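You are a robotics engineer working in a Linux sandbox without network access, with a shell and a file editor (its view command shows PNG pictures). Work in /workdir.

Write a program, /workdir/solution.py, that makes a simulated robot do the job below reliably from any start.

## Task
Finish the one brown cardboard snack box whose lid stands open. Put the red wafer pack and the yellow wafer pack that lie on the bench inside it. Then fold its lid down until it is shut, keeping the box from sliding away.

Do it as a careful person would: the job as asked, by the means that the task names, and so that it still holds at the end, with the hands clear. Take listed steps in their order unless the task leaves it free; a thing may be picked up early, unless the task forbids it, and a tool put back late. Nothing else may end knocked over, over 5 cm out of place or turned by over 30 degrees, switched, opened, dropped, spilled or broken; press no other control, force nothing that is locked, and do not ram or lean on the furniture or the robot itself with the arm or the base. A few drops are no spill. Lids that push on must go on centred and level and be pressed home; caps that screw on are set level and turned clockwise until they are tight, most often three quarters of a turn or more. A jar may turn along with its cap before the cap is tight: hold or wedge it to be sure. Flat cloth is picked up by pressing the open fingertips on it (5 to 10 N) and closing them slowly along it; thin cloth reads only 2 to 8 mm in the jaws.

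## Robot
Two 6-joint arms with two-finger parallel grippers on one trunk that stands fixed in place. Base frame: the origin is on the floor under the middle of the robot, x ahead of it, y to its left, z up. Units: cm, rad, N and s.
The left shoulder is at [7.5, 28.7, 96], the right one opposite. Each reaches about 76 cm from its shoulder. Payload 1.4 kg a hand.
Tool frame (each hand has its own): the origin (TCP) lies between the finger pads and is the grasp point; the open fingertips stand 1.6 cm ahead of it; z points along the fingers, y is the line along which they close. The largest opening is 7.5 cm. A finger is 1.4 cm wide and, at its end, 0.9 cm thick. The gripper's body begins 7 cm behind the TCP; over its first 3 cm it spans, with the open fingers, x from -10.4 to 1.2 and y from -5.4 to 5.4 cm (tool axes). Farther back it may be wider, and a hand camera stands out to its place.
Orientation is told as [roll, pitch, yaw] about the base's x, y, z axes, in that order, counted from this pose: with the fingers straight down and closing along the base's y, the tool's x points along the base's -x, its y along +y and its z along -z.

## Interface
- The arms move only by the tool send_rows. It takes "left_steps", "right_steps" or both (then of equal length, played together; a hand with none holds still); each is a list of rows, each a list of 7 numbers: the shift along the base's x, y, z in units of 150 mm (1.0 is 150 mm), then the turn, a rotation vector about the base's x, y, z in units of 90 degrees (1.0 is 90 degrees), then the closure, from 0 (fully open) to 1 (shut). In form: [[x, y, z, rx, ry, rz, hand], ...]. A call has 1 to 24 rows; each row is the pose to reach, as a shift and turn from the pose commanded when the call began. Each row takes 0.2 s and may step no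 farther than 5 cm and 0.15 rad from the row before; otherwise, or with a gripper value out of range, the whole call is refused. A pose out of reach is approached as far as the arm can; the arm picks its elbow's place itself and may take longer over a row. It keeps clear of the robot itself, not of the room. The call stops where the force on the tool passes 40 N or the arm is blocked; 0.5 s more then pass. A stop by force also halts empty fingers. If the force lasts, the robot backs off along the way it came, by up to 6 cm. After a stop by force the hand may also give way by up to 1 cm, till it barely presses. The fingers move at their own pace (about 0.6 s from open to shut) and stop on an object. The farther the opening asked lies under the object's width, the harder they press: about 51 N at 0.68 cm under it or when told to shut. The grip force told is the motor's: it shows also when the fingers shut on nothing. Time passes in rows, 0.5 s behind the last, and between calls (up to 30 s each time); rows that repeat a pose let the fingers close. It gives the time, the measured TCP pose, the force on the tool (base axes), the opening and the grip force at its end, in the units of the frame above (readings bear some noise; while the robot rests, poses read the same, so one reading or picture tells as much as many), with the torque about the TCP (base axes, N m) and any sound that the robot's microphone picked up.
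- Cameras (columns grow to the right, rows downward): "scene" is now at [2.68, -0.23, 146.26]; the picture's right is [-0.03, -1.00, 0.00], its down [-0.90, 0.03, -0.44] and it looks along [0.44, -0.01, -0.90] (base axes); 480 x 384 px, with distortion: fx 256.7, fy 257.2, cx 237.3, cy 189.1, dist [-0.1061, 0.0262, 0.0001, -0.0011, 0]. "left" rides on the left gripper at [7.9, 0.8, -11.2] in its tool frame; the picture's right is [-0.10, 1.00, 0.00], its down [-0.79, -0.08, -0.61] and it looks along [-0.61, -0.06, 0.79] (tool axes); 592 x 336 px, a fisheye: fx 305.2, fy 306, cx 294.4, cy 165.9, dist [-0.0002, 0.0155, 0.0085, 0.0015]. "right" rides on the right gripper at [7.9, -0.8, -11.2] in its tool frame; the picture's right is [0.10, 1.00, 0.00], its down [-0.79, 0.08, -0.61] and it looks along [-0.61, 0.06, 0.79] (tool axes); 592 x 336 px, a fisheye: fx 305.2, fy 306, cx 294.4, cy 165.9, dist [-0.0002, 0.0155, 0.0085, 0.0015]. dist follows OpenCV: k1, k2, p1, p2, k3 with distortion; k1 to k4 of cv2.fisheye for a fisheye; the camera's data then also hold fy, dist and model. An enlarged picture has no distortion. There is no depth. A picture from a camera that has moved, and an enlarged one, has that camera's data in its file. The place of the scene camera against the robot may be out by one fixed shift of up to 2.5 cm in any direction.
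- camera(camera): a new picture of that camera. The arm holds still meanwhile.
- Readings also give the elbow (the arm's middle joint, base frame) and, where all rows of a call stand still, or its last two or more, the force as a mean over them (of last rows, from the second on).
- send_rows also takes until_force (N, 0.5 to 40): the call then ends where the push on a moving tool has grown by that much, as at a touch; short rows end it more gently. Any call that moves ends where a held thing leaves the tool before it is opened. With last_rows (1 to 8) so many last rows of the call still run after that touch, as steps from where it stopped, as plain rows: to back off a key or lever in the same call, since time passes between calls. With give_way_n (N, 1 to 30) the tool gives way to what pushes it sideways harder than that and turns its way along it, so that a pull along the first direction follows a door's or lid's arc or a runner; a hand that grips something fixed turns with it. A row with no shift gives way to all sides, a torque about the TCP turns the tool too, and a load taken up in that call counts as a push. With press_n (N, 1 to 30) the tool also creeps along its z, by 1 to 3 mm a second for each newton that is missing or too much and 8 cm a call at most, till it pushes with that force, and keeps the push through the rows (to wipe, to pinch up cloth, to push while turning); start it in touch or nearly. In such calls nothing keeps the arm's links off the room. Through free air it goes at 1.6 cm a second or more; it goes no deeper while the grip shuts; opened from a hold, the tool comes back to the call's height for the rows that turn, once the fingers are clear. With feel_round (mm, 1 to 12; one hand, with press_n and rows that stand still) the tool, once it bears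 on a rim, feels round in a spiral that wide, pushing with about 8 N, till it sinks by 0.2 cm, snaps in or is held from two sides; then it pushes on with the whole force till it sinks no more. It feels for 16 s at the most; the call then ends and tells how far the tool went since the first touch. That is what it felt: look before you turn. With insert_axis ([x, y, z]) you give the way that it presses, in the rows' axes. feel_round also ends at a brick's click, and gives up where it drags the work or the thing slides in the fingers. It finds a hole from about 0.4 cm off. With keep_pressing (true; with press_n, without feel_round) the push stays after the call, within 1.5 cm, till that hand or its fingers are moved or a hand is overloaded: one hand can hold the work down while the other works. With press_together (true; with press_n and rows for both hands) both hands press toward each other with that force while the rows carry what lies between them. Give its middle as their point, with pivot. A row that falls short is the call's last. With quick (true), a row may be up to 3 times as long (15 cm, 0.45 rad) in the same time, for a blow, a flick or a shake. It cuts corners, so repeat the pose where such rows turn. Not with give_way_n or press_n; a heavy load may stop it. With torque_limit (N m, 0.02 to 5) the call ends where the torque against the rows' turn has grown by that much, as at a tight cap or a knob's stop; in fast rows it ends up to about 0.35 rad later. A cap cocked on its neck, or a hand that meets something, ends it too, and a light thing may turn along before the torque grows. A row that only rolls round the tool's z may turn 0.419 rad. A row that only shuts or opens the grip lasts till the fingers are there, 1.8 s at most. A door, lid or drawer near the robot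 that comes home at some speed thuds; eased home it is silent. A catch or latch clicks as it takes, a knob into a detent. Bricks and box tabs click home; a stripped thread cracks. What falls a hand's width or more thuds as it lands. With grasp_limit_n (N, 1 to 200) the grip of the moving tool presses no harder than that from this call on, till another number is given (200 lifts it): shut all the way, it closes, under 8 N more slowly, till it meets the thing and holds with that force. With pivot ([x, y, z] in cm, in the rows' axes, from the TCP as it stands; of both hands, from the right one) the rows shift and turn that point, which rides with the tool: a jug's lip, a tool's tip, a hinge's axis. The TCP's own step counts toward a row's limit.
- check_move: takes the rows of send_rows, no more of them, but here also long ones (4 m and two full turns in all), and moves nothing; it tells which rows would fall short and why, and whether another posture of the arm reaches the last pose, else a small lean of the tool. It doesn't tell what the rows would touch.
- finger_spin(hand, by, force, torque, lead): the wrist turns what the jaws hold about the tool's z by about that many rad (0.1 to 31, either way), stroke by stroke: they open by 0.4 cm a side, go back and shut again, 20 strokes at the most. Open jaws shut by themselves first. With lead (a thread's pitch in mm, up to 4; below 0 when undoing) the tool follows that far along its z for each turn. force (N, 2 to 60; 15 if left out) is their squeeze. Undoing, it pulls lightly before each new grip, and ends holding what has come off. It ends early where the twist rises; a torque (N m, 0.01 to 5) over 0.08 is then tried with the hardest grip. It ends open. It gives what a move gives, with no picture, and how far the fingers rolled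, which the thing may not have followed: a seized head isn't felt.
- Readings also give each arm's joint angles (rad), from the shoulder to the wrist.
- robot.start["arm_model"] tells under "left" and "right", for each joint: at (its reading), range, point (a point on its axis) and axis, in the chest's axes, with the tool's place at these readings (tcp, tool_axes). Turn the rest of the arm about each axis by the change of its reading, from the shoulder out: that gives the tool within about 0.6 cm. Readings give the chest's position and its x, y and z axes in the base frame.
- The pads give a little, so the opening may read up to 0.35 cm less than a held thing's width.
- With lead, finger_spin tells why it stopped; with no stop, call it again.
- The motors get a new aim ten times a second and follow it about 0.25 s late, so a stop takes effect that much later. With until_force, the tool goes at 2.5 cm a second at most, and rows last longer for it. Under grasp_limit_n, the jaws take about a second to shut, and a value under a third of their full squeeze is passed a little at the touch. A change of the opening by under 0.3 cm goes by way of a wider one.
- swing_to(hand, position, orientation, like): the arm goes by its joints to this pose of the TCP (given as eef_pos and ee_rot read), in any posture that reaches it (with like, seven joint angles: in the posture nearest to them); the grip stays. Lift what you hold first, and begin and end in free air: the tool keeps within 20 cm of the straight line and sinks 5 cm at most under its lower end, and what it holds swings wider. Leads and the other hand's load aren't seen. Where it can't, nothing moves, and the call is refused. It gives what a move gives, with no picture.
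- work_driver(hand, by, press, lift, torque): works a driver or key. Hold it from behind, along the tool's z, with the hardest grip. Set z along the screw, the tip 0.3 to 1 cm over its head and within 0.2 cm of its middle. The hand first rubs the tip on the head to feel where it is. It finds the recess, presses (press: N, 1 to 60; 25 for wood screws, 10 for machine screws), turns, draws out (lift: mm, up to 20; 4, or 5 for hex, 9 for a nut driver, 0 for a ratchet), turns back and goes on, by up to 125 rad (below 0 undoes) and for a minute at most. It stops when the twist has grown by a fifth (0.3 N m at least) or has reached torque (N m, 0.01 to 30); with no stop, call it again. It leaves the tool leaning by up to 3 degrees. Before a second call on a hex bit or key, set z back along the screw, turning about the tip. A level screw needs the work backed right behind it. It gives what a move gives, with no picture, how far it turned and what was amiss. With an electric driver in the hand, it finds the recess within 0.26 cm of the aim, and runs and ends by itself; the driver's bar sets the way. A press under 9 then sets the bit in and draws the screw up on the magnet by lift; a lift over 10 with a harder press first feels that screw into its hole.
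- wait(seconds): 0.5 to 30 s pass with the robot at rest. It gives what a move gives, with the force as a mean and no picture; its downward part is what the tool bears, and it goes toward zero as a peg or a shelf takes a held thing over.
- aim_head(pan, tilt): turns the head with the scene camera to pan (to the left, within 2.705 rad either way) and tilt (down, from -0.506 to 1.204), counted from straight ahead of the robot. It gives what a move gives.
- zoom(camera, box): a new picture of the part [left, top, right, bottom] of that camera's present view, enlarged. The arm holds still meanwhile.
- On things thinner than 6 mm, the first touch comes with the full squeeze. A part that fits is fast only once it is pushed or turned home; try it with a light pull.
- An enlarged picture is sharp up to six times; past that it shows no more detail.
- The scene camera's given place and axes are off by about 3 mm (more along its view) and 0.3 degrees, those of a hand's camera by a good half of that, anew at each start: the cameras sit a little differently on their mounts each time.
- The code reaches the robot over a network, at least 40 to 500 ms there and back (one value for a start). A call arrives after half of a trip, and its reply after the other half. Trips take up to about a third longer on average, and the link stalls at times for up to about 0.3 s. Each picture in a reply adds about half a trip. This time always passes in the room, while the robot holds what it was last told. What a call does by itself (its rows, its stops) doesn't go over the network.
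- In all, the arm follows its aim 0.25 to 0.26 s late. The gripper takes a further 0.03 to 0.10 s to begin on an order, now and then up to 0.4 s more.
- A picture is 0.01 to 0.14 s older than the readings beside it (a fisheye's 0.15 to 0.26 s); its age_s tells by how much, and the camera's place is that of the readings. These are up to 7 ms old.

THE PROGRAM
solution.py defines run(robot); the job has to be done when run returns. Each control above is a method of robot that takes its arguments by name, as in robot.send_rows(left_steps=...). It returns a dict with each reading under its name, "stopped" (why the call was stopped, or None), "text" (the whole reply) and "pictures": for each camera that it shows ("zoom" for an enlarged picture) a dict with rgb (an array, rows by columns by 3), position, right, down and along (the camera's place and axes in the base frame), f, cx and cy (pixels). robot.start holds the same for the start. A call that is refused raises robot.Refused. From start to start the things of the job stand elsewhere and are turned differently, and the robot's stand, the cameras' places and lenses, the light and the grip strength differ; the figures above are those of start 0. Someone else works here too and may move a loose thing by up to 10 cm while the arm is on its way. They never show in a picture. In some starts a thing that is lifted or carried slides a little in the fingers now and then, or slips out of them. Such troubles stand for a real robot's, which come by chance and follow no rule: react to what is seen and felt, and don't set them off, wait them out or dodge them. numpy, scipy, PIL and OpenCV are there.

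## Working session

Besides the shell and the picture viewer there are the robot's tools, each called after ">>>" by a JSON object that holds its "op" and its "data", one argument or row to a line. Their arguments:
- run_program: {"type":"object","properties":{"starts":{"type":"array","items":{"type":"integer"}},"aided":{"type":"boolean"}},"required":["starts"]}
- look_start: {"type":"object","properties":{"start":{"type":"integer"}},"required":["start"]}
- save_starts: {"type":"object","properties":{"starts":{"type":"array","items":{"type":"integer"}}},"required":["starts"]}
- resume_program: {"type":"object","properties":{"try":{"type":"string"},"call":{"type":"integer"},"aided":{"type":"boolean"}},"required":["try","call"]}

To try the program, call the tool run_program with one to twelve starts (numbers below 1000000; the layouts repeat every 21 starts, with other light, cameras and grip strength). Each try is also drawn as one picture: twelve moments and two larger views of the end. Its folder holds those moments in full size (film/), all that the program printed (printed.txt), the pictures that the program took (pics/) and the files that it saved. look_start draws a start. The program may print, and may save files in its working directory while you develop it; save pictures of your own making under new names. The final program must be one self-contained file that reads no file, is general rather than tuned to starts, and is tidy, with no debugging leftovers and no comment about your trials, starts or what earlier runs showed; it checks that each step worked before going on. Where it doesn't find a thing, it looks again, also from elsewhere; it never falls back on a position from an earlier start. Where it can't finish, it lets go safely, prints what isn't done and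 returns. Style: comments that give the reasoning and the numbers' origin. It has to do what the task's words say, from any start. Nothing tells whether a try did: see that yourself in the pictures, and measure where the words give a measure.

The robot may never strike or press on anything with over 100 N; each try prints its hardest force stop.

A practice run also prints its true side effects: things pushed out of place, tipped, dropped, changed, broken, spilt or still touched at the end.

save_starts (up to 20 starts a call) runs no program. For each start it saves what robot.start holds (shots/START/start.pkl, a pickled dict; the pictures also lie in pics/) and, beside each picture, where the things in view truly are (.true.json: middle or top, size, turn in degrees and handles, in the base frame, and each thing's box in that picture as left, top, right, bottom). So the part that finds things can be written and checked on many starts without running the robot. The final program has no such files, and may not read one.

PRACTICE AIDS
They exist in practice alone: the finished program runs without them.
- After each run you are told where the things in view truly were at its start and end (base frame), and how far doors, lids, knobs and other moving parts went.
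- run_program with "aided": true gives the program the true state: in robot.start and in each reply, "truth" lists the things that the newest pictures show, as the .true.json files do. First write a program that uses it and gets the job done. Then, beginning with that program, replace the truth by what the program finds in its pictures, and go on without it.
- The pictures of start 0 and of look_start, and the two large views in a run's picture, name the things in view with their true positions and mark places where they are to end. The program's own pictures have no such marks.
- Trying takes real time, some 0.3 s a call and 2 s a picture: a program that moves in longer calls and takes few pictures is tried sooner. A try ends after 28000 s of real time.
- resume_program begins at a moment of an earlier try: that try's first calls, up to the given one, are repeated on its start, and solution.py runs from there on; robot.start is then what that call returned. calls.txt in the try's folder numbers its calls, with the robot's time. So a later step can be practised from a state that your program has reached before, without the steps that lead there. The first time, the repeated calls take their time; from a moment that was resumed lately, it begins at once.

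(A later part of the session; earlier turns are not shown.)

View /workdir/runs/036_start21/film.png

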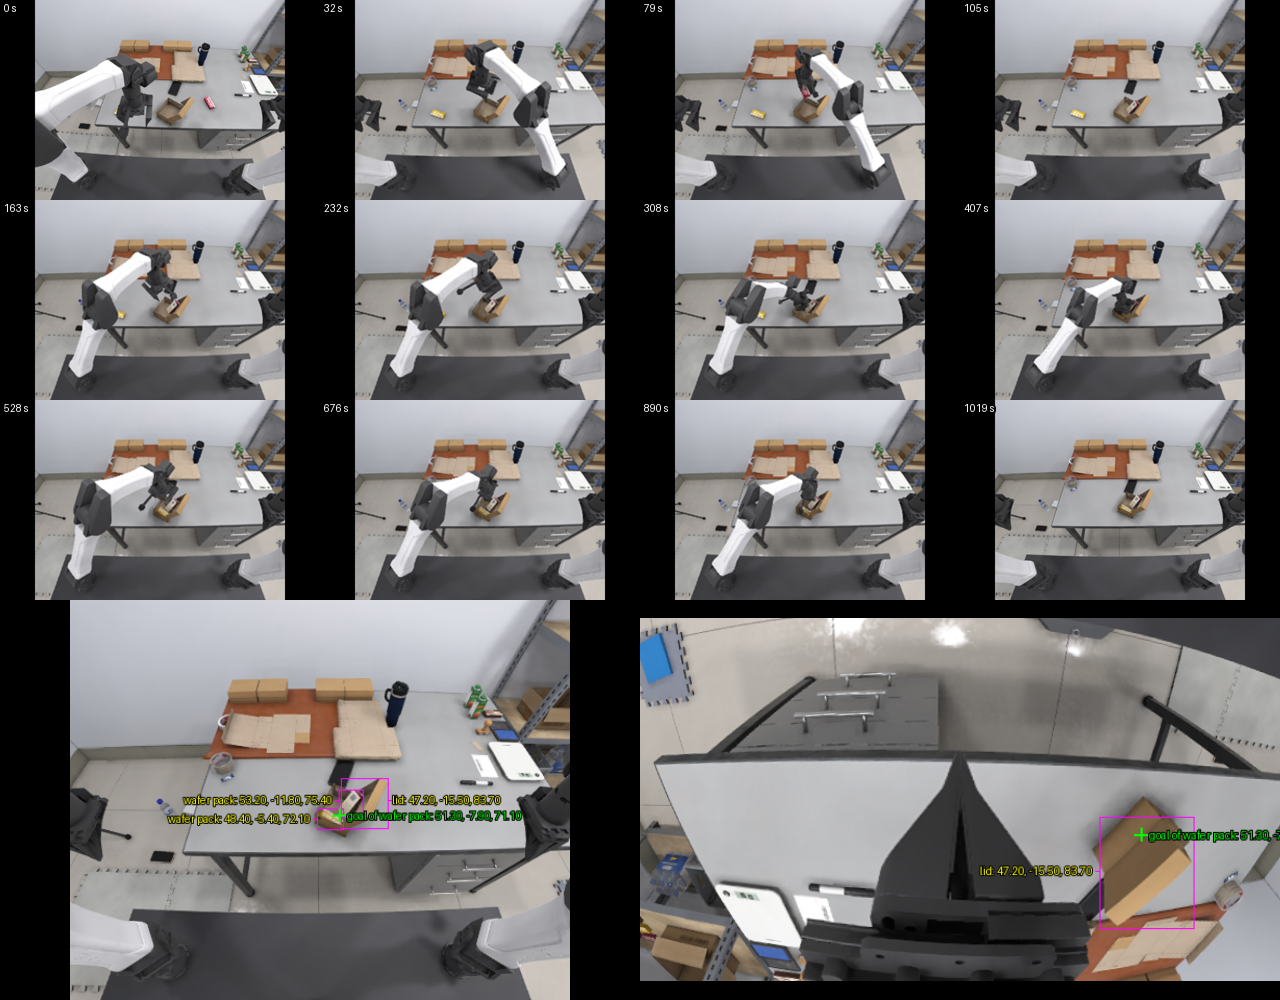

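```bash
cd /workdir; python3 - <<'E'
from PIL import Image
import glob
a=[Image.open(f'runs/036_start21/v{n:03d}.png').convert('RGB') for n in (32,34,40,48,51,119)]
W=420
im=Image.new('RGB',(W*3,W*2))
for i,x in enumerate(a):
    x.thumbnail((W,W)); im.paste(x,((i%3)*W,(i//3)*W))
im.save('/tmp/m.png')
E
grep -vE "^\s+- (settle|fit_nearby|align|measure_box)" runs/036_start24/log.txt | cut -c1-210 | sed -n 20,120p
```

```text
     - find_pack v020 red -> Fit(1.03 n125 P([ 62.2 -22.1  72. ] z[-0.01 -0.01  1.  ] y30))  [0.5s]
   < fetch  -> False  [2.3s]
   - direct_plan red [2.31 2.37 0.56 0.  ] -> Plan(2.5 right G(0.0 P([ 61.8 -22.3  73. ] z[ 0.51  0.3  -0.81] y-150) roll 0 [0. 0. 5.]) None)  [2.0s]
   - relay_plan red [2.31 2.37 0.56 0.  ] 2.47 -> None  [0.5s]
   > fetch red right G(0.0 P([ 61.8 -22.3  73. ] z[ 0.51  0.3  -0.81] y-150) roll 0 [0. 0. 5.])
     - travel right P([ 58.3 -24.4  78.7] z[ 0.51  0.3  -0.81] y-150) -> None err [-0.28  0.1  -0.34] 1.0 lead [0.  0.  0.4] w6.18 [0.2s]
     - find_pack v024 red -> Fit(1.06 n141 P([ 62.1 -22.3  72.1] z[-0.01  0.    1.  ] y31))  [0.2s]
     - find_pack v029 red -> Fit(1.05 n141 P([ 62.1 -22.3  72.1] z[-0.01  0.    1.  ] y31))  [0.2s]
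     - find_pack v031 red -> Fit(1.00 n138 P([ 62.1 -22.2  72.2] z[-0.01 -0.    1.  ] y31))  [0.2s]
        T pack [62.9, -23.3, 72.0] 30.0 0 box [58.1, -3.6, 71.1] -1.0 pack [49.5, 17.0, 72.0] -93.0 0 lid 117.4 
     - work_jaws right -> None 3.89 [0.0s]
        T pack [62.1, -23.4, 75.3] 30.0 2 box [58.1, -3.6, 71.1] -1.0 pack [49.5, 17.0, 72.0] -93.0 0 lid 117.4 
     - find_held v035 red P([0.3 0.  0.9] z[-0.59  0.   -0.8 ] y180) -> Fit(1.04 n95 P([ 0.4 -0.1  0.7] z[-0.59 -0.   -0.81] y-179))  [0.0s]
     - sight_load right v035 -> None P([ 0.4 -0.1  0.7] z[-0.59 -0.   -0.81] y-179) w3.89 [0.1s]
   < fetch  -> True  [2.2s]
   > put_in_box right [2.31 2.37 0.56 0.  ]
     carry: highest 11.1 length 26 least x 55
     - travel right P([59.  -2.9 83.1] z[ 0.23  0.58 -0.78] y-79) -> None err [ 0.16 -0.31  0.67] 0.5 lead [0.  0.  0.4] w3.89 [0.4s]
        T pack [60.1, -4.2, 82.5] 88.0 16 box [58.1, -3.6, 71.1] -1.0 pack [49.5, 17.0, 72.0] -93.0 0 lid 117.4 
     - find_held v037 red P([ 0.4 -0.1  0.7] z[-0.59 -0.   -0.81] y-179) -> Fit(1.08 n94 P([ 0.4 -0.1  0.7] z[-0.59 -0.   -0.81] y-179))  [0.0s]
     - sight_load right v037 -> None P([ 0.4 -0.1  0.7] z[-0.59 -0.   -0.81] y-179) w3.89 [0.1s]
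     release Rel(2.6 P([59.  -2.9 74.4] z[ 0.23  0.58 -0.78] y-79) [2.2 0.  1.6]) pack at P([59.3 -2.8 73.6] z[-0.28  0.01  0.96] y89) bench 71.65
     > let_go right Rel(2.6 P([59.  -2.9 74.4] z[ 0.23  0.58 -0.78] y-79) [2.2 0.  1.6])
          T pack [59.9, -3.5, 72.1] 90.0 0 box [57.8, -3.5, 71.1] -1.0 pack [49.5, 17.0, 72.0] -93.0 0 lid 118.3 
       - work_jaws right 4.90 -> None 4.91 [0.0s]
     > look_for right red
       > visit_box right red
         - travel right P([50.8 -6.3 88.2] z[ 0.52  0.27 -0.81] y-152) -> None err [-0.02 -0.12 -0.33] 0.9 lead [0.  0.  0.4] w7.48 [0.4s]
         - find_pack v050 red -> Fit(1.14 n130 P([60.2 -2.4 72.1] z[-0.05 -0.    1.  ] y90))  [0.4s]
       < visit_box  -> Fit(1.14 n130 P([60.2 -2.4 72.1] z[-0.05 -0.    1.  ] y90))  [2.8s]
     < look_for  -> True  [2.8s]
   < put_in_box  -> True  [4.4s]
 > survey 
   - travel right P([ 22.4 -46.4 100.4] z[ 0.05 -0.05 -1.  ] y-179) 4.00 -> None err [0.3  0.17 0.36] 0.2 lead [0.  0.  0.4] w7.48 [0.3s]
   > find_packs 
     - find_pack v056 yellow -> Fit(0.93 n177 P([48.9 18.  72.3] z[-0.01 -0.02  1.  ] y88))  [8.4s]
     surface 147 [ 55.75 -54.    71.65] [77.   29.75 71.65]
 > stow yellow
   - costs_of_sides yellow -> [0. 0. 0. 0.]  [0.0s]
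   - direct_plan yellow [0. 0. 0. 0.] -> Plan(6.0 left G(0.3 P([48.9 16.9 73.3] z[-0.02 -0.47 -0.88] y88) roll 0 [0. 0. 5.]) None)  [12.2s]
   - relay_plan yellow [0. 0. 0. 0.] 5.99 -> None  [1.7s]
   > visit_box left
     - travel left P([49.  -1.7 94.7] z[ 0.34 -0.22 -0.91] y67) -> None err [0.1  0.03 0.84] 0.6 lead [0.  0.  0.4] w7.5 [0.6s]
   - direct_plan yellow [0. 0. 0. 0.] -> Plan(6.0 left G(0.3 P([48.9 16.9 73.3] z[-0.02 -0.47 -0.88] y88) roll 0 [0. 0. 5.]) None)  [10.8s]
   - relay_plan yellow [0. 0. 0. 0.] 6.00 -> None  [1.1s]
   > fetch yellow left G(0.3 P([48.9 16.9 73.3] z[-0.02 -0.47 -0.88] y88) roll 0 [0. 0. 5.])
     - travel left P([49.  20.1 79.4] z[-0.02 -0.47 -0.88] y88) -> None err [ 0.38 -0.07  0.99] 0.5 lead [0.  0.  0.4] w6.21 [0.3s]
     - find_pack v063 yellow -> Fit(1.06 n141 P([49.  18.1 72.5] z[-0.  0.  1.] y-93))  [1.2s]
     - find_pack v066 yellow -> Fit(1.02 n141 P([48.9 17.9 72.5] z[0. 0. 1.] y-93))  [0.2s]
     - find_pack v068 yellow -> Fit(1.00 n141 P([48.9 17.9 72.5] z[-0.01  0.01  1.  ] y-93))  [0.2s]
     - work_jaws left -> None 3.91 [0.0s]
        T pack [59.9, -3.5, 72.1] 90.0 0 box [57.8, -3.5, 71.1] -1.0 pack [48.9, 17.1, 75.9] -93.0 2 lid 118.3 
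     - find_held v073 yellow P([1.4 0.  0.2] z[-0.49 -0.02 -0.87] y180) -> Fit(0.99 n103 P([1.4 0.  0.3] z[-0.49  0.02 -0.87] y-179))  [0.1s]
     - sight_load left v073 -> None P([1.4 0.  0.3] z[-0.49  0.02 -0.87] y-179) w3.91 [0.1s]
   < fetch  -> True  [3.5s]
   > put_in_box left [0. 0. 0. 0.]
     carry: highest 27.4 length 71 least x 48
     SCENARIO {'slip': 0.58, 'nth': 2} pack at [54.85  6.26 97.77]
        T pack [59.9, -3.6, 72.1] 90.0 0 box [57.8, -3.8, 71.1] -2.0 pack [56.1, 5.4, 79.1] -33.0 10 lid 170.0 
     - work_jaws left 5.41 -> None 5.41 [0.0s]
     - work_jaws left -> None 0.05 [0.0s]
     ! travel test slip
   ! put_in_box test slip
 ! stow test slip
 > survey 
   - travel left P([ 22.7  46.4 100.4] z[-0.04 -0.05 -1.  ] y-179) 4.00 -> None err [0.16 0.13 0.34] 0.6 lead [0.  0.  0.4] w0.05 [0.1s]
   > find_packs 
     - find_pack v082 yellow -> None  [1.2s]
     - find_pack v091 yellow -> None  [2.0s]
     - find_pack v092 yellow -> None  [1.3s]
     surface 142 [ 55.75 -54.    71.65] [77.   29.75 71.65]
 > stow yellow
   > look_for left yellow
     > visit_box left yellow
       - travel left P([52.1 -0.6 89.3] z[ 0.34 -0.22 -0.91] y66) -> None err [-0.02  0.04  0.79] 0.5 lead [0.  0.  0.4] w7.5 [0.1s]
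       - find_pack v094 yellow -> Fit(0.62 n61 P([53.8  7.1 75.5] z[0.54 0.84 0.02] y122))  [9.4s]
       - travel left P([52.9  0.6 89.3] z[ 0.34 -0.22 -0.91] y-132) -> None err [-0.04 -0.07  0.68] 0.5 lead [0.  0.  0.4] w7.5 [0.2s]
       - find_pack v098 yellow -> None  [3.9s]
       - travel left P([52.9 -0.2 90.9] z[ 0.49 -0.32 -0.81] y147) -> None err [-0.03  0.21 -0.44] 1.2 lead [0.  0.  0.4] w7.5 [0.2s]
       - find_pack v101 yellow -> None  [5.6s]
     < visit_box  -> Fit(0.62 n61 P([53.8  7.1 75.5] z[0.54 0.84 0.02] y122))  [23.1s]
   < look_for  -> True  [23.1s]
   - costs_of_sides yellow -> [0. 0. 0. 0.]  [0.0s]
   - direct_plan yellow [0. 0. 0. 0.] -> None  [0.7s]
   - relay_plan yellow [0. 0. 0. 0.] inf -> None  [1.4s]
   > drag yellow
     - drag_plan yellow -> None  [14.4s]
   ! drag the yellow pack lies where no hand can get at it
 ! stow the yellow pack lies where no hand can get at it
 > survey 
   - travel left P([ 22.3  46.1 100.6] z[-0.05 -0.04 -1.  ] y-180) 4.00 -> None err [0.23 0.07 0.28] 0.3 lead [0.  0.  0.4] w7.5 [0.2s]
   > find_packs 
     - find_pack v107 yellow -> None  [2.1s]
     - find_pack v116 yellow -> None  [1.9s]
     - find_pack v117 yellow -> None  [1.3s]
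     surface 141 [ 55.75 -54.    71.65] [77.   29.75 71.65]
 > stow yellow
   > look_for left yellow
     > visit_box left yellow
       - travel left P([52.1 -0.6 89.3] z[ 0.34 -0.22 -0.91] y66) -> None err [-0.18  0.31  0.65] 0.5 lead [0.  0.  0.4] w7.5 [0.1s]
       - find_pack v119 yellow -> None  [10.5s]
```

View /tmp/m.png

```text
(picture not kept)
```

```bash
cd /workdir; cat src/c_planning.py | head -330
```

```text
# -------------------------------------------------------------------------------- planning

GRIP_OPENING = 6.2       # about 1 cm on either side of a pack
RELEASE_GAP = 0.9        # the jaws part by this much to let go: there is little room in the box
HOVER = 7.0              # a hand looks at a pack from this far back along its fingers
ENTRY = BOX_H + 2.3      # a pack comes in from this height: over the walls even if the arm sags
SAFE_FALL = 14.0         # a load that slips out from no higher than this comes to no harm
RELAY_COST = 4.0         # plans are rated in cm of drop; a second grip is worth so much
STAND = 26.0             # from this x on the hand is clear of the robot's stand, as check_move tells
SHUT_FINGERS = finger_points(0, 0.4) - TIP
SCATTER = np.random.default_rng(0).normal(0, 0.22, (150, 6))     # in rad: about 10 cm at the hand

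Grasp = namedtuple("Grasp", "cost arm pose lift")
Plan = namedtuple("Plan", "cost grasp spot")
Drag = namedtuple("Drag", "cost arm touch step")
Release = namedtuple("Release", "cost pose entry landing")


class Room:
    """What is known of the bench, in the frame of the head camera's pictures."""

    def __init__(self, box, packs):
        self.box, self.packs = box, packs
        self.bench = box.pose.p[2]

    def without(self, colour):
        return Room(self.box, {c: pack for c, pack in self.packs.items() if c != colour})

    def having(self, colour, pack):
        return Room(self.box, {**self.packs, colour: pack})

    def with_lid(self, angle):
        return Room(Box(self.box.pose, angle), self.packs)

    def in_box(self, pack):
        """Whether the pack lies between the walls and leaves the lid room to shut."""
        points = to_local(self.box.pose, to_world(pack, corners(PACK)))
        return bool((np.abs(points).max(0) < [BOX_X + 0.6, BOX_Y + 0.6, BOX_H]).all())

    def over_floor(self, pack):
        return bool((np.abs(to_local(self.box.pose, pack.p)[:2]) < [BOX_X, BOX_Y]).all())

    def distance(self, points):
        """From the box and the packs; the bench is left to the caller.  The lid gets a wider berth,
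        since a graze from above drags it far open."""
        return np.minimum.reduce([wall_distance(self.box, points), lid_distance(self.box, points) - 0.5]
                                 + [block_distance(lying(a), points) for a in self.packs.values()])


class Arm:
    """An arm and the errors of its readings: slack in its joints, and a shift to the room's frame."""

    def __init__(self, side):
        self.side = side
        self.shift, self.slack = np.zeros(3), np.zeros(6)

    def bent(self, pose, by):
        q = joints_for(self.side, pose)[0]
        return compose(arm_at(self.side, q + by)[0], compose(invert(arm_at(self.side, q)[0]), pose))

    def to_reading(self, pose):
        return self.bent(shifted(pose, -self.shift), -self.slack)

    def from_reading(self, pose):
        return shifted(self.bent(pose, self.slack), self.shift)

    def joints(self, pose):
        return joints_for(self.side, shifted(pose, -self.shift))[0]

    def tool(self, q):
        return shifted(arm_at(self.side, q)[0], self.shift)

    def reach(self, pose):
        """The cm of stretch to spare; 0.05 rad left in a joint counts as 1 cm."""
        q, stretch = joints_for(self.side, shifted(pose, -self.shift))
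        return np.minimum(stretch, 20 * np.minimum(q - self.slack - LOWEST, HIGHEST + self.slack - q).min(-1))

    def heading(self, point):
        return np.arctan2(point[1] - SIDE[self.side] * BASE[1], point[0] - BASE[0])

    def balls(self, pose):
        """Centres and radii of the balls that cover the arm and the hand but for its fingers."""
        _, centres, radii = arm_at(self.side, self.joints(pose))
        return (np.concatenate([to_world(pose, PALM[:, :3]), centres + self.shift], -2),
                np.concatenate([PALM[:, 3], radii]))

    def outline(self, pose, width):
        """The same with a few balls more for the fingers: to keep the two arms apart."""
        centres, radii = self.balls(pose)
        fingers = np.array([(x, s * (width / 2 + 0.5), z) for s in (-1, 1)
                            for x, z in ((0, 0.5), (-1.3, -2), (-1, -5), (-4, -4.5), (-7.5, -5.8))])
        return (np.concatenate([centres, to_world(pose, fingers)], -2),
                np.concatenate([radii, np.full(len(fingers), 1.9)]))

    def clearance(self, room, pose, width, held=None):
        """How far the arm and its load are from the things.  Fingers and load may near the bench."""
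        points = finger_points(width)
        if held is not None:
            points = np.concatenate([points, block_points(held)])
        centres, radii = self.balls(pose)
        rest = np.minimum(room.distance(centres), centres[..., 2] - room.bench) - radii
        return np.minimum(room.distance(to_world(pose, points)).min(-1), rest.min(-1))


def block_points(block):
    """Points along a block's top and bottom, so close that a pack on edge cannot pass between them."""
    along, across, up = grid(np.linspace(-1, 1, 11), (-1, 0, 1), (-1, 1))
    return to_world(block.pose, np.column_stack([along, across, up]) * block.half)


def low_points(width, held=None):
    """The points of the tool that can come nearest to the bench: fingertips and load."""
    tips = np.array([(x, s * (width / 2 + t), TIP[2])
                     for x in FINGER[-1, 1:3] for s in (-1, 1) for t in (0, FINGER[-1, 3])])
    return tips if held is None else np.concatenate([tips, to_world(held.pose, corners(held.half))])


def gap_between(a, b):
    """The least distance between two sets of balls, of which the first may be a stack."""
    apart = np.linalg.norm(a[0][..., :, None, :] - b[0], axis=-1) - a[1][:, None] - b[1]
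    return apart.min((-2, -1))


def short_of(value, wanted):
    return np.maximum(wanted - value, 0)


def backed(pose, by):
    return shifted(pose, -by * pose.R[..., 2])


def seat_after(grasp, pack):
    """The pack's pose in the tool's frame, once the jaws have centred it and swung it along them."""
    length, across = pack.R[:, 0], grasp.R[:, 1]
    swing = -np.arctan(length @ across / (np.cross(Z, length) @ across))
    local = compose(invert(grasp), Pose(pack.p, turn(Z, swing) @ pack.R))
    return Pose(local.p * [1, 0, 1], local.R)


def gripped(seat):
    """A held pack as a block with its y across the jaws and its z on the side of the palm."""
    across = 1 + np.abs(seat.R[1, 1:]).argmax()
    x, z = seat.R[:, 0], seat.R[:, 3 - across]
    z = z * np.sign(z @ (WRIST - 8 * X))
    return Block(Pose(seat.p, np.column_stack([x, np.cross(z, x), z])), PACK[[0, across, 3 - across]])


def way_out(room, block, steps):
    """The least room that a block has on its way, past the little that it may have at its start."""
    points = block_points(block)
    owed = short_of(room.distance(points).min(), 0.8)
    return np.minimum.reduce([room.distance(points + t * steps[:, None]).min(-1) + owed for t in (0.33, 0.67, 1)])


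def grasps(arm, room, colour):
    """Grips across the pack's width, cheapest first.

    Pitching the hand along the pack costs the grip nothing, up to 44 degrees, where the camera
    nears the bench.  Rolling or skewing it worsens the grip and is only done to gain reach or room:
    at 15 degrees of roll the upper fingertip still meets the pack's side.
    """
    block, others = lying(room.packs[colour]), room.without(colour)
    flip, pitch, roll, skew, offset = grid((0, 180), (0, 10, 20, 28, 36, 44), (-15, -10, -5, 0, 5, 10, 15),
                                           (-28, -14, 0, 14, 28), (0, -1.5, 1.5, -3, 3))
    heading = np.arctan2(-block.pose.R[0, 1], block.pose.R[1, 1])
    R = turn(Z, heading + rad(flip + skew)) @ turn(X, rad(roll)) @ turn(Y, -rad(pitch)) @ DOWN
    # The pads' middle, 0.8 cm behind the tips, goes over the pack, the lowest tip 0.35 cm over its
    # underside.
    middle = block.pose.p + np.outer(offset * np.cos(rad(flip)), block.pose.R[:, 0])
    p = middle - 0.5 * apply(R, TIP)
    p[:, 2] += middle[:, 2] - block.half[2] + 0.35 - to_world(Pose(p, R), low_points(GRIP_OPENING))[..., 2].min(-1)
    reach = np.minimum(arm.reach(Pose(p, R)), arm.reach(backed(Pose(p, R), HOVER)))
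    cost = (roll / 8) ** 2 + (skew / 12) ** 2 + 0.15 * offset**2 + 0.5 * short_of(44, pitch + 4) / 4
    index = np.flatnonzero(reach > 0.7)
    if not len(index):
        return []
    poses, reach = take(Pose(p, R), index), reach[index]
    # The way down must be free, and so must the jaws' way as they shut, lest they take a wall along.
    clear = np.minimum.reduce([arm.clearance(others, backed(poses, t * HOVER), GRIP_OPENING) for t in (0, 0.5, 1)]
                              + [arm.clearance(others, poses, width) for width in np.arange(2 * block.half[1], 6, 1.1)])
    # The pack goes up, or back along the fingers, which spares the arm's reach, or between the two.
    steps = [5.0 * unit(share * Z - (1 - share) * poses.R[..., 2]) for share in (1, 0.5, 0)]
    costs = []
    for step in steps:
        lifted = shifted(poses, step)
        spare = np.minimum(reach, arm.reach(lifted))
        room_left = np.minimum.reduce([clear, arm.clearance(others, lifted, GRIP_OPENING), way_out(others, block, step)])
        costs.append(np.where((spare > 0.7) & (room_left > 0.2),
                              cost[index] + 0.4 * short_of(spare, 2.0) + 1.5 * short_of(room_left, 1.5), np.inf))
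    lift, cost = np.argmin(costs, 0), np.min(costs, 0)
    return [Grasp(cost[k], arm, take(poses, k), steps[lift[k]][k]) for k in np.argsort(cost) if cost[k] < np.inf]


def box_landings(room, half, side_costs):
    """Places in the box for a pack, as arrays of x, y, yaw, cost.

    Two packs fit side by side either way round.  The first is to leave room for the second;
    side_costs tells what each of its four places makes the second one cost.  Where the hand cannot
    get there, one pack goes on top of the other: 4 cm of the box's 6.4.
    """
    spots = [(x, s * y, 0) for s in (-1, 1) for y in (2.1, 2.5, 2.9) for x in (-0.8, 0, 0.8)]
    spots += [(s * x, 0, 90) for s in (-1, 1) for x in (2.2, 2.7, 3.2, 3.7)]
    spots += [(0, y, 0) for y in (-1.4, 0, 1.4)] + [(x, 0, 90) for x in (-1.4, 0, 1.4)]
    spots += [(0, 0, yaw) for yaw in (-45, -20, 20, 45)]
    x, y, yaw = np.array(spots, float).T
    cost = 0.1 * np.abs(x) * (yaw == 0)
    inside = [pack for pack in room.packs.values() if room.in_box(pack)]
    if inside:
        landed = compose(room.box.pose, Pose(np.column_stack([x, y, 0 * x + FLOOR + 1]), turn(Z, rad(yaw))))
        outline = to_world(landed, block_points(Block(Pose(0 * Z, np.eye(3)), half * [1, 1, 0])))
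        gap = block_distance(lying(inside[0]), outline).min(-1)
        cost += np.where(gap < 0.1, 3.0, short_of(gap, 0.7))
    else:
        left = np.where(yaw == 0, ROOM_Y + np.abs(y), ROOM_X + np.abs(x)) - half[1]
        beside = (left > 5.3) & np.isin(yaw, (0, 90)) & (np.hypot(x, y) > 2)
        side = np.where(yaw == 0, y > 0, 2 + (x > 0))
        cost += np.where(beside, short_of(left, 6.6) + np.asarray(side_costs)[side], 6.0)
    return x, y, rad(yaw), cost


def best_release(arm, room, held, frame, landings, bound=np.inf):
    """The pose from which the held pack drops least into one of the landings, or None.

    The pack may be let go tilted: it then flops about its lowest corner.  It is raised until the
    hand has room.
    """
    x, y, yaw, cost = landings
    k, flip, pitch, roll = grid(np.arange(len(x)), (0, np.pi), (-48, -33, -20, -10, 0, 10, 20, 33, 48),
                                np.arange(-32, 33, 8))
    flat = frame.R @ turn(Z, yaw[k] + flip)
    R = flat @ turn(Y, rad(pitch)) @ turn(X, rad(roll))
    lowest = held.half * np.column_stack([np.sign(pitch), -np.sign(roll), -np.ones(len(k))])
    middle = to_world(frame, np.column_stack([x[k], y[k], 0 * x[k]])) + apply(flat - R, lowest) * [1, 1, 0]
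    poses = compose(Pose(middle, R), invert(held.pose))
    width = 2 * held.half[1] + RELEASE_GAP
    rise = frame.p[2] + FLOOR + 0.2 - to_world(poses, low_points(width, held))[..., 2].min(-1)
    poses = shifted(poses, rise[:, None] * Z)
    cost = cost[k] + rise - held.half[2] + 0.5 * (pitch / 15) ** 2 + 0.8 * (roll / 25) ** 2
    entries = shifted(poses, ENTRY * Z)
    reach = np.minimum(arm.reach(poses), arm.reach(entries))
    cost = np.where(reach > 0.7, cost + 0.4 * short_of(reach, 2.0), np.inf)
    # Heights and poses are tried in the order of their cost before the clearance is known, until
    # none can beat the best.
    heights = np.arange(0, BOX_H - 1, 0.5)
    costs = cost[:, None] + heights + 0.5 * short_of(2.5, heights)
    order = np.argsort(costs, axis=None)
    best = None
    for first in range(0, min(len(order), 6000), 150):
        i, h = np.unravel_index(order[first:first + 150], costs.shape)
        if not costs[i[0], h[0]] < bound:
            break
        raised = shifted(take(poses, i), heights[h, None] * Z)
        clear = arm.clearance(room, raised, width, held)
        for j in np.flatnonzero(clear > 0.3):
            if costs[i[j], h[j]] + 2.5 * short_of(clear[j], 0.8) < bound:
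                pose, entry = take(raised, j), take(entries, i[j])
                way = Pose(np.linspace(pose.p, entry.p, 6), np.tile(pose.R, (6, 1, 1)))
                least = arm.clearance(room, way, width, held).min()
                total = costs[i[j], h[j]] + 2.5 * short_of(least, 0.8)
                if least > 0.3 and total < bound:
                    spot = k[i[j]]
                    bound, best = total, Release(total, pose, entry, (x[spot], y[spot], yaw[spot]))
    return best


def release_in_box(arm, room, held, side_costs=(0, 0, 0, 0), bound=np.inf):
    return best_release(arm, room, held, room.box.pose, box_landings(room, held.half, side_costs), bound)


def direct_plan(arms, room, colour, side_costs=(0, 0, 0, 0), bound=np.inf):
    """The cheapest way to take a pack into the box with one grip, or None."""
    best, tried = None, set()
    for grasp in sorted((g for arm in arms for g in grasps(arm, room, colour)), key=lambda g: g.cost):
        held = gripped(seat_after(grasp.pose, room.packs[colour]))
        along, swing, roll = held.pose.p @ held.pose.R[:, 0], held.pose.R[2, 0], held.pose.R[1, 2]
        kind = grasp.arm.side, round(along / 1.5), round(np.arcsin(swing) / 0.15), round(roll / 0.2)
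        if grasp.cost < bound and kind not in tried:    # grips that hold the pack alike end alike
            tried.add(kind)
            release = release_in_box(grasp.arm, room.without(colour), held, side_costs, bound - grasp.cost)
            if release:
                bound = grasp.cost + release.cost
                best = Plan(bound, grasp, None)
    return best


def ideal_grips(arms, room):
    """For each arm, the pack as it is held in a plain, fully pitched grip, a little behind its middle."""
    R = turn(Y, -rad(44)) @ DOWN
    grasp = Pose(np.array([-1.5, 0, 0.1]), R)
    return [(arm, gripped(seat_after(grasp, Pose(0 * Z, np.eye(3))))) for arm in arms]


def costs_of_sides(arms, room, colour):
    """What the other pack will cost to put in, for each of the four sides that this one may take."""
    second = [c for c, pack in room.packs.items() if c != colour and not room.in_box(pack)]
    if not second:
        return np.zeros(4)
    able = [arm for arm in arms if grasps(arm, room, second[0])] or arms
    costs = []
    for x, y, yaw in ((0, -2.7, 0), (0, 2.7, 0), (-3.4, 0, 90), (3.4, 0, 90)):
        first = compose(room.box.pose, Pose(np.array([x, y, FLOOR + PACK[2]]), turn(Z, rad(yaw))))
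        later, cost = room.without(second[0]).having(colour, first), 8.0
        for arm, held in ideal_grips(able, later):
            release = release_in_box(arm, later, held, bound=cost)
            cost = release.cost if release else cost
        costs.append(cost)
    return np.array(costs) - min(costs)


def spot_landings(yaws):
    return np.zeros(len(yaws)), np.zeros(len(yaws)), np.asarray(yaws, float), np.zeros(len(yaws))


def relay_plan(arms, room, colour, spots, side_costs, bound=np.inf):
    """The cheapest way to move a pack to one of the spots, from which one grip takes it in, or None."""
    pack, others, best = room.packs[colour], room.without(colour), None
    k, skew = grid(np.arange(len(spots)), rad([0, -20, 20, -40, 40]))
    firsts = [grasp for arm in arms for grasp in grasps(arm, room, colour)[:6]]
    for second, ideal in ideal_grips(arms, others):
        release = release_in_box(second, others, ideal, side_costs, bound - RELAY_COST)
        if not release or not len(k):
            continue
        laid = Pose(spots[k] + PACK[2] * Z, turn(Z, second.heading(spots[k].T) + skew))
        regrasp = compose(laid, invert(ideal.pose))
        costs = (RELAY_COST + release.cost + np.abs(skew) + 0.03 * np.linalg.norm(laid.p - pack.p, axis=1)
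                 + 3 * short_of(second.reach(regrasp), 3) + short_of(second.clearance(others, regrasp, GRIP_OPENING), 3))
        for grasp in firsts:
            first, held = grasp.arm, gripped(seat_after(grasp.pose, pack))
```

```bash
cd /workdir; cat src/c_planning.py | tail -n +331
```

```text
            for flip in (0, np.pi):
                put = compose(Pose(laid.p, laid.R @ turn(Z, flip)), invert(held.pose))
                reach = np.minimum(first.reach(put), first.reach(shifted(put, ENTRY * Z)))
                totals = costs + 0.5 * grasp.cost + 3 * short_of(reach, 2)
                for i in np.argsort(totals)[:8]:
                    if totals[i] < bound and reach[i] > 1 and first.clearance(others, take(put, i), FULL_OPENING, held) > 2:
                        bound, best = totals[i], Plan(totals[i], grasp, Pose(spots[k[i]], laid.R[i]))
    return best


def grip_plan(arms, room, colour, spots, side_costs):
    plan = direct_plan(arms, room, colour, side_costs)
    return relay_plan(arms, room, colour, spots, side_costs, plan.cost if plan else np.inf) or plan


def tool_turns(arm, point):
    """Many orientations for a hand that works near the point, and what their oddness costs."""
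    swing, pitch, spin = grid(np.arange(-90, 91, 15), np.arange(10, 81, 10), np.arange(-100, 101, 25))
    R = turn(Z, arm.heading(point) + rad(swing)) @ turn(Y, -rad(pitch))
    R = R @ turn(Z, rad(spin - swing * np.cos(rad(pitch)))) @ DOWN
    return R, 0.5 * (spin / 90) ** 2 + 0.5 * (swing / 80) ** 2


def over(touch):
    return shifted(backed(touch, 3.0), Z)


def drag_plan(arms, room, colour, surface):
    """How shut fingertips, pressed on a pack, best slide it to where it can be gripped, or None."""
    pack, others = room.packs[colour], room.without(colour)
    block = lying(pack)
    heading, length = grid(rad(np.arange(0, 360, 20)), (5.0, 9.0))
    steps = length[:, None] * turn(Z, heading)[..., 0]
    ends = pack.p + steps
    # The pack is to end 9 cm from the box and from under its lid, and on bare bench.
    costs = 0.1 * length + 0.5 * short_of(others.distance(ends[:, None] + np.outer((0, 8, 15), Z)).min(1), 9)
    costs += 0.3 * np.linalg.norm(ends[:, None] - surface.spots, axis=-1).min(1, initial=10)
    safe = surface.inside(ends) > min(3, surface.inside(pack.p))
    best = None
    for k in sorted(np.flatnonzero(safe & (way_out(others, block, steps) > 0.5)), key=lambda k: costs[k]):
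        if best and best.cost < costs[k]:
            break
        if not any(grasps(arm, others.having(colour, shifted(pack, steps[k])), colour) for arm in arms):
            continue
        for arm, along in itertools.product(arms, (0, -2.8, 2.8)):
            top = to_world(block.pose, np.array([along, 0, block.half[2]]))[0]
            turns, oddness = tool_turns(arm, top)
            touches = Pose(top - apply(turns, TIP), turns)
            way = [shifted(pose, t * steps[k]) for pose in (touches, over(touches)) for t in (0, 0.5, 1)]
            reach = np.minimum.reduce([arm.reach(poses) for poses in way])
            tips_first = (SHUT_FINGERS @ turns[:, 2].T).min(0) > -0.6
            index = np.flatnonzero((reach > 0.7) & tips_first)
            if len(index):
                clear = np.minimum.reduce([arm.clearance(others, take(poses, index), 0) for poses in way])
                totals = np.where(clear > 0.5, costs[k] + 0.2 * abs(along) + oddness[index] + short_of(clear, 2)
                                  + short_of(reach[index], 2) + turns[index, 2, 2] + 1, np.inf)
                if totals.min() < (best.cost if best else np.inf):
                    best = Drag(totals.min(), arm, take(touches, index[totals.argmin()]), steps[k])
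    return best


def box_looks(arm, room, margin):
    """Poses from which the hand's camera sees the box and as much of its floor as may be, best
    first and well apart.  The fingers leave the view free up to 25 degrees off the tool's z, and a
    lid nearer than 15 cm would fill it."""
    target = room.box.pose.p + 5 * Z
    swing, pitch, spin, off, distance = grid((-25, 0, 25), (0, 12, 24, 36, 48), (-80, -40, 0, 40, 80),
                                             (8, 16), (26, 31, 36))
    R = turn(Z, arm.heading(target) + rad(swing)) @ turn(Y, -rad(pitch)) @ turn(Z, rad(spin)) @ DOWN
    eyes = target - distance[:, None] * apply(R @ turn(Y, -rad(off)), Z)
    poses = Pose(eyes - apply(R, CAMERA), R)
    index = np.flatnonzero(arm.reach(poses) > 2)
    index = index[arm.clearance(room, take(poses, index), FULL_OPENING) > margin]
    floor = np.column_stack(grid(np.linspace(-5.5, 5.5, 6), np.linspace(-4.5, 4.5, 6), [2.0]))
    faces = box_shape(room.box.lid).faces
    costs = [4 * hidden(to_local(room.box.pose, eyes[k]), floor, faces).mean() + distance[k] / 15
             + short_of(lid_distance(room.box, eyes[k]), 15) / 5
             + abs(spin[k]) / 100 + abs(swing[k]) / 80 + abs(off[k] - 16) / 40 for k in index]
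    chosen = []
    for k in index[np.argsort(costs)]:
        if len(chosen) < 3 and all(np.linalg.norm(eyes[k] - eyes[j]) > 7 for j in chosen):
            chosen.append(k)
    return [take(poses, k) for k in chosen]


def route(arm, room, surface, goal, width, held, other, margin):
    """Joint angles at the corners of a short way from the arm's pose to the goal, or None.

    The corners are chosen among places round both ends and postures scattered between them.
    Between corners the joints turn evenly, which stays within reach.  other: the other arm's balls.
    """
    def places_round(pose):
        level = [0 * Z, *(6 * turn(Z, arm.heading(pose.p) + rad(np.arange(0, 360, 45)))[..., 0])]
        steps = [step + up * Z for step in level + [-2.3 * level[1]] for up in (0, 5, 10, 16, 23)]
        steps += [-back * pose.R[:, 2] for back in (4, 9)]
        poses = Pose(pose.p + np.array(steps), np.tile(pose.R, (len(steps), 1, 1)))
        return arm.joints(take(poses, (arm.reach(poses) > 0.3) | (np.arange(len(steps)) == 0)))

    def room_at(poses):
        """The clearance, with 1 cm more asked over the bench, for what else lies there."""
        height = to_world(poses, low_points(width, held))[..., 2].min(-1) - room.bench
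        return np.minimum.reduce([arm.clearance(room, poses, width, held), height - 1,
                                  gap_between(arm.outline(poses, width), other) - 1])

    def load_at(poses):
        return to_world(poses, held.pose.p)[:, 0]

    def tolls(poses):
        """Near an end that is itself tight, the clearance has only to grow.  A load may slip, so it
        had better stay low, and either 4 cm within the bench or as far as it is at an end."""
        clear, apart = room_at(poses), np.linalg.norm(poses.p[:, None] - ends.p, axis=-1)
        lack = short_of(clear, np.minimum(margin, (end_room + 0.2 * apart).min(1)))
        toll = 40 * lack * (1 + lack)
        if held:
            load = load_at(poses)
            out = short_of(surface.inside(load), min(4, surface.inside(load_at(ends)).min() - 0.5))
            toll += 15 * out * (1 + out) + 5 * short_of(room.bench + SAFE_FALL, load[:, 2])
        return np.where(clear < min(0.5, end_room.min() - 0.3), np.inf, toll)

    first, last = places_round(arm.pose), places_round(goal)[::-1]
    ends = arm.tool(np.array([first[0], last[-1]]))
    end_room = room_at(ends)
    poses = arm.tool(np.linspace(first[0], last[-1], len(SCATTER)) + SCATTER)
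    if held:                                            # more places, with the load low round the box
        ring = room.box.pose.p + (13 + 12 * np.abs(SCATTER[:, :1])) * turn(Z, 20 * SCATTER[:, 1])[..., 0]
        low = shifted(poses, ring + (ENTRY + 3 + 8 * SCATTER[:, 2:3]) * Z - load_at(poses))
        poses = Pose(*map(np.concatenate, zip(poses, low)))
    q = arm.joints(take(poses, (arm.reach(poses) > 1) & (poses.p[:, 0] > STAND)))
    q = np.concatenate([first, q, last])
    places = arm.tool(q)
    lengths = np.maximum(np.linalg.norm(places.p[:, None] - places.p, axis=-1), 12 * np.abs(q[:, None] - q).max(-1))
    # A corner counts as 4 cm, and a load is kept low.
    heights = load_at(places)[:, 2] - room.bench if held else np.zeros(len(q))
    costs, at_corners = 4 + lengths * (1 + 0.02 * (heights[:, None] + heights)), tolls(places)
    known, checked = costs + np.maximum(at_corners[:, None], at_corners), set()
    # The cheapest way by what is known is checked, until one turns out as good as it seemed.  Where
    # one does not, the middles of all legs from its corners are checked too.
    best, bound = None, np.inf
    while len(checked) < 3000:
        hoped, previous = dijkstra(known, indices=0, return_predecessors=True)
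        if not 1.15 * hoped[-1] < bound:
            break
        way = [len(q) - 1]
        while way[0]:
            way.insert(0, previous[way[0]])
        for a, b in set(zip(way, way[1:])) - checked:
            checked |= {(a, b), (b, a)}
            between = arm.tool(np.linspace(q[a], q[b], 2 + int(lengths[a, b] / 1.8)))
            known[a, b] = known[b, a] = costs[a, b] + tolls(between).max()
        if known[way[:-1], way[1:]].sum() < bound:
            best, bound = q[way], known[way[:-1], way[1:]].sum()
        for a in set(way) - checked if 1.15 * hoped[-1] < bound else ():
            checked.add(a)
            known[a] = known[:, a] = np.maximum(known[a], costs[a] + tolls(arm.tool((q[a] + q) / 2)))
    return best


Closing = namedtuple("Closing", "cost pusher R touch angles holder stop leave")

# The lid is pushed to from behind with shut fingers.  Places for their tips, along the hinge and
# away from it: well out for leverage, but about 2 cm inside the edges.  Those at the sides serve a lid
# that leans away from the robot, which a hand can only hook from the side.
TOUCHES = [(0, 9.4)] + [(s * x, r) for x, r in ((2.5, 9.4), (4.7, 9.2), (4.7, 7.0), (5.3, 5.5)) for s in (-1, 1)]


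def push_poses(box, R, touch, angles):
    """Tool poses that hold the lid at these angles, and the slant of the touch at each.

    Where the tips cannot lie on the lid, the fingers' side bears on its edge and pushes askew.
    """
    lid = compose(box.pose, lid_frame(angles))
    x, y, z = np.moveaxis(SHUT_FINGERS @ (R.T @ lid.R), -1, 0)
    beyond = np.maximum(np.abs(x + touch[0]) - LID_X, touch[1] - y - LID_LENGTH)
    rise, more = (np.where(beyond < grown, -z, 0).max(-1) for grown in (0, 1))
    tips = np.column_stack([touch[0] + 0 * rise, -touch[1] + 0 * rise, rise])
    return Pose(lid.p + apply(lid.R, tips) - R @ TIP, np.tile(R, (len(angles), 1, 1))), np.arctan(more - rise)


def way_behind(box, first, slant):
    """The two poses by which the fingers get to the first push: back along them, and off the touch."""
    normal, along = compose(box.pose, lid_frame(box.lid)).R[:, 2], first.R[:, 2]
    outward = unit(normal * (along @ normal) - along + 1e-9)
    behind = shifted(first, 1.8 * (np.cos(slant) * normal + np.sin(slant) * outward))
    return backed(behind, 5.0), behind


def pushes(arm, room, angles):
    """The best ways for an arm to push the lid through the angles, as (cost, R, touch, poses)."""
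    turns, oddness = tool_turns(arm, room.box.pose.p)
    lid, options = compose(room.box.pose, lid_frame(angles[[0, -1]])), []
    for touch in TOUCHES:
        # The last push had better go down the fingers than across them.
        costs = oddness + 0.2 * abs(touch[0]) + 0.3 * (9.4 - touch[1]) + 2 * short_of(-turns[:, 2, 2], 0.75)
        first, last = (Pose(tip - apply(turns, TIP), turns)
                       for tip in to_world(lid, np.array([[touch[0], -touch[1], 1.5]]))[:, 0])
        for k in np.flatnonzero(np.minimum(arm.reach(first), arm.reach(last)) > 0.5):
            slant = np.degrees(push_poses(room.box, turns[k], touch, angles[:1])[1][0])
            # With friction at about 0.5, a push more than 63 degrees askew would jam.
            if slant < 58:
                options.append((costs[k] + (short_of(20, slant) / 20) ** 2, turns[k], touch))
    chosen = []
    for cost, R, touch in sorted(options, key=lambda option: option[0]):
        poses, slants = push_poses(room.box, R, touch, angles)
        before = stack(way_behind(room.box, take(poses, 0), slants[0]))
        reach = min(arm.reach(poses).min(), arm.reach(before).min())
        if reach > 0.5 and arm.clearance(room, before, 0).min() > 0.4:
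            centres, radii = arm.balls(poses)
            clear = min((np.minimum(room.with_lid(angle).distance(at), at[:, 2] - room.bench) - radii).min()
                        for angle, at in zip(angles, centres))
            if clear > 0.5:
                chosen.append((cost + short_of(clear, 2) + short_of(reach, 2), R, touch, poses))
                if len(chosen) == 40:
                    break
    return chosen


def before_stop(box, stop):
    return shifted(stop, 2.0 * (Z - stop.R[..., 2] - box.pose.R[:, 1]))


def stops(arm, room, angles):
    """Poses with shut fingers against the middle of the front wall, as (cost, pose, at how many of
    the angles the lid is clear of the hand)."""
    box, fingers = room.box, finger_points(0)
    turns, oddness = tool_turns(arm, box.pose.p - BOX_Y * box.pose.R[:, 1])
    seen = (fingers - TIP) @ np.swapaxes(turns, -1, -2) @ box.pose.R
    # The tips stand 2 cm high: over anything flat on the bench and under the lid's flap.
    ahead = np.where(seen[..., 2] < BOX_H - 2, seen[..., 1], 0).max(1)
    tips = np.column_stack([0 * ahead, -BOX_Y - ahead, 2 + 0 * ahead])
    poses = Pose(to_world(box.pose, tips) - apply(turns, TIP), turns)
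    reach = np.minimum(arm.reach(poses), arm.reach(before_stop(box, poses)))
    costs = oddness + short_of(reach, 2) + ahead
    chosen = []
    for k in sorted(np.flatnonzero(reach > 0.5), key=lambda k: costs[k]):
        pose = take(poses, k)
        (centres, radii), points = arm.balls(pose), to_world(pose, fingers)
        clear = (np.minimum(room.distance(centres), centres[:, 2] - room.bench) - radii).min()
        if clear > 1.2 and points[:, 2].min() > room.bench + 1.2:
            free = [min(lid_distance(lid, points).min(), (lid_distance(lid, centres) - radii).min()) > 0.9
                    for lid in (Box(box.pose, angle) for angle in angles)]
            chosen.append((costs[k] + short_of(clear, 3), pose, (free + [False]).index(False)))
            if len(chosen) == 60:
                break
    return chosen


def closing_plan(arms, room, end):
    """Which hand pushes the lid to the angle end and how, and how the other stops the box, or None.

    The push drives the box forward while the lid is upright and hardly at all under 50 degrees.
    The holder stays as long as there is room for it: up to the angle with the index leave.
    """
    angles = np.linspace(room.box.lid, end, 2 + int((room.box.lid - end) / rad(9)))
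    best = None
    for pusher, holder in (arms, arms[::-1]):
        ways = pushes(pusher, room, angles)
        holds = [(*stop, holder.outline(stop[1], 0)) for stop in stops(holder, room, angles)] if ways else []
        for cost, R, touch, poses in ways:
            options = [Closing(cost + 2 + np.degrees(angles[0]) / 5, pusher, R, touch, angles, None, None, 0)]
            sweep = pusher.outline(poses, 0)
            for more, stop, count, balls in holds:
                if best is None or cost + more < best.cost:
                    leave = ((gap_between(sweep, balls) > 2.5)[:count].tolist() + [False]).index(False) - 1
                    if leave > 0:
                        left = np.degrees(angles[leave] - end)
                        options.append(Closing(cost + more + left / 30 + short_of(50, left) / 4,
                                               pusher, R, touch, angles, holder, stop, leave))
            best = min(options + ([best] if best else []), key=lambda option: option.cost)
    return best


def stroke_plan(arms, room):
    """All the way if a hand can, else to 45 degrees, from where a second stroke is easy."""
    plan = closing_plan(arms, room, 0)
    return plan if plan or room.box.lid < rad(70) else closing_plan(arms, room, rad(45))
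```

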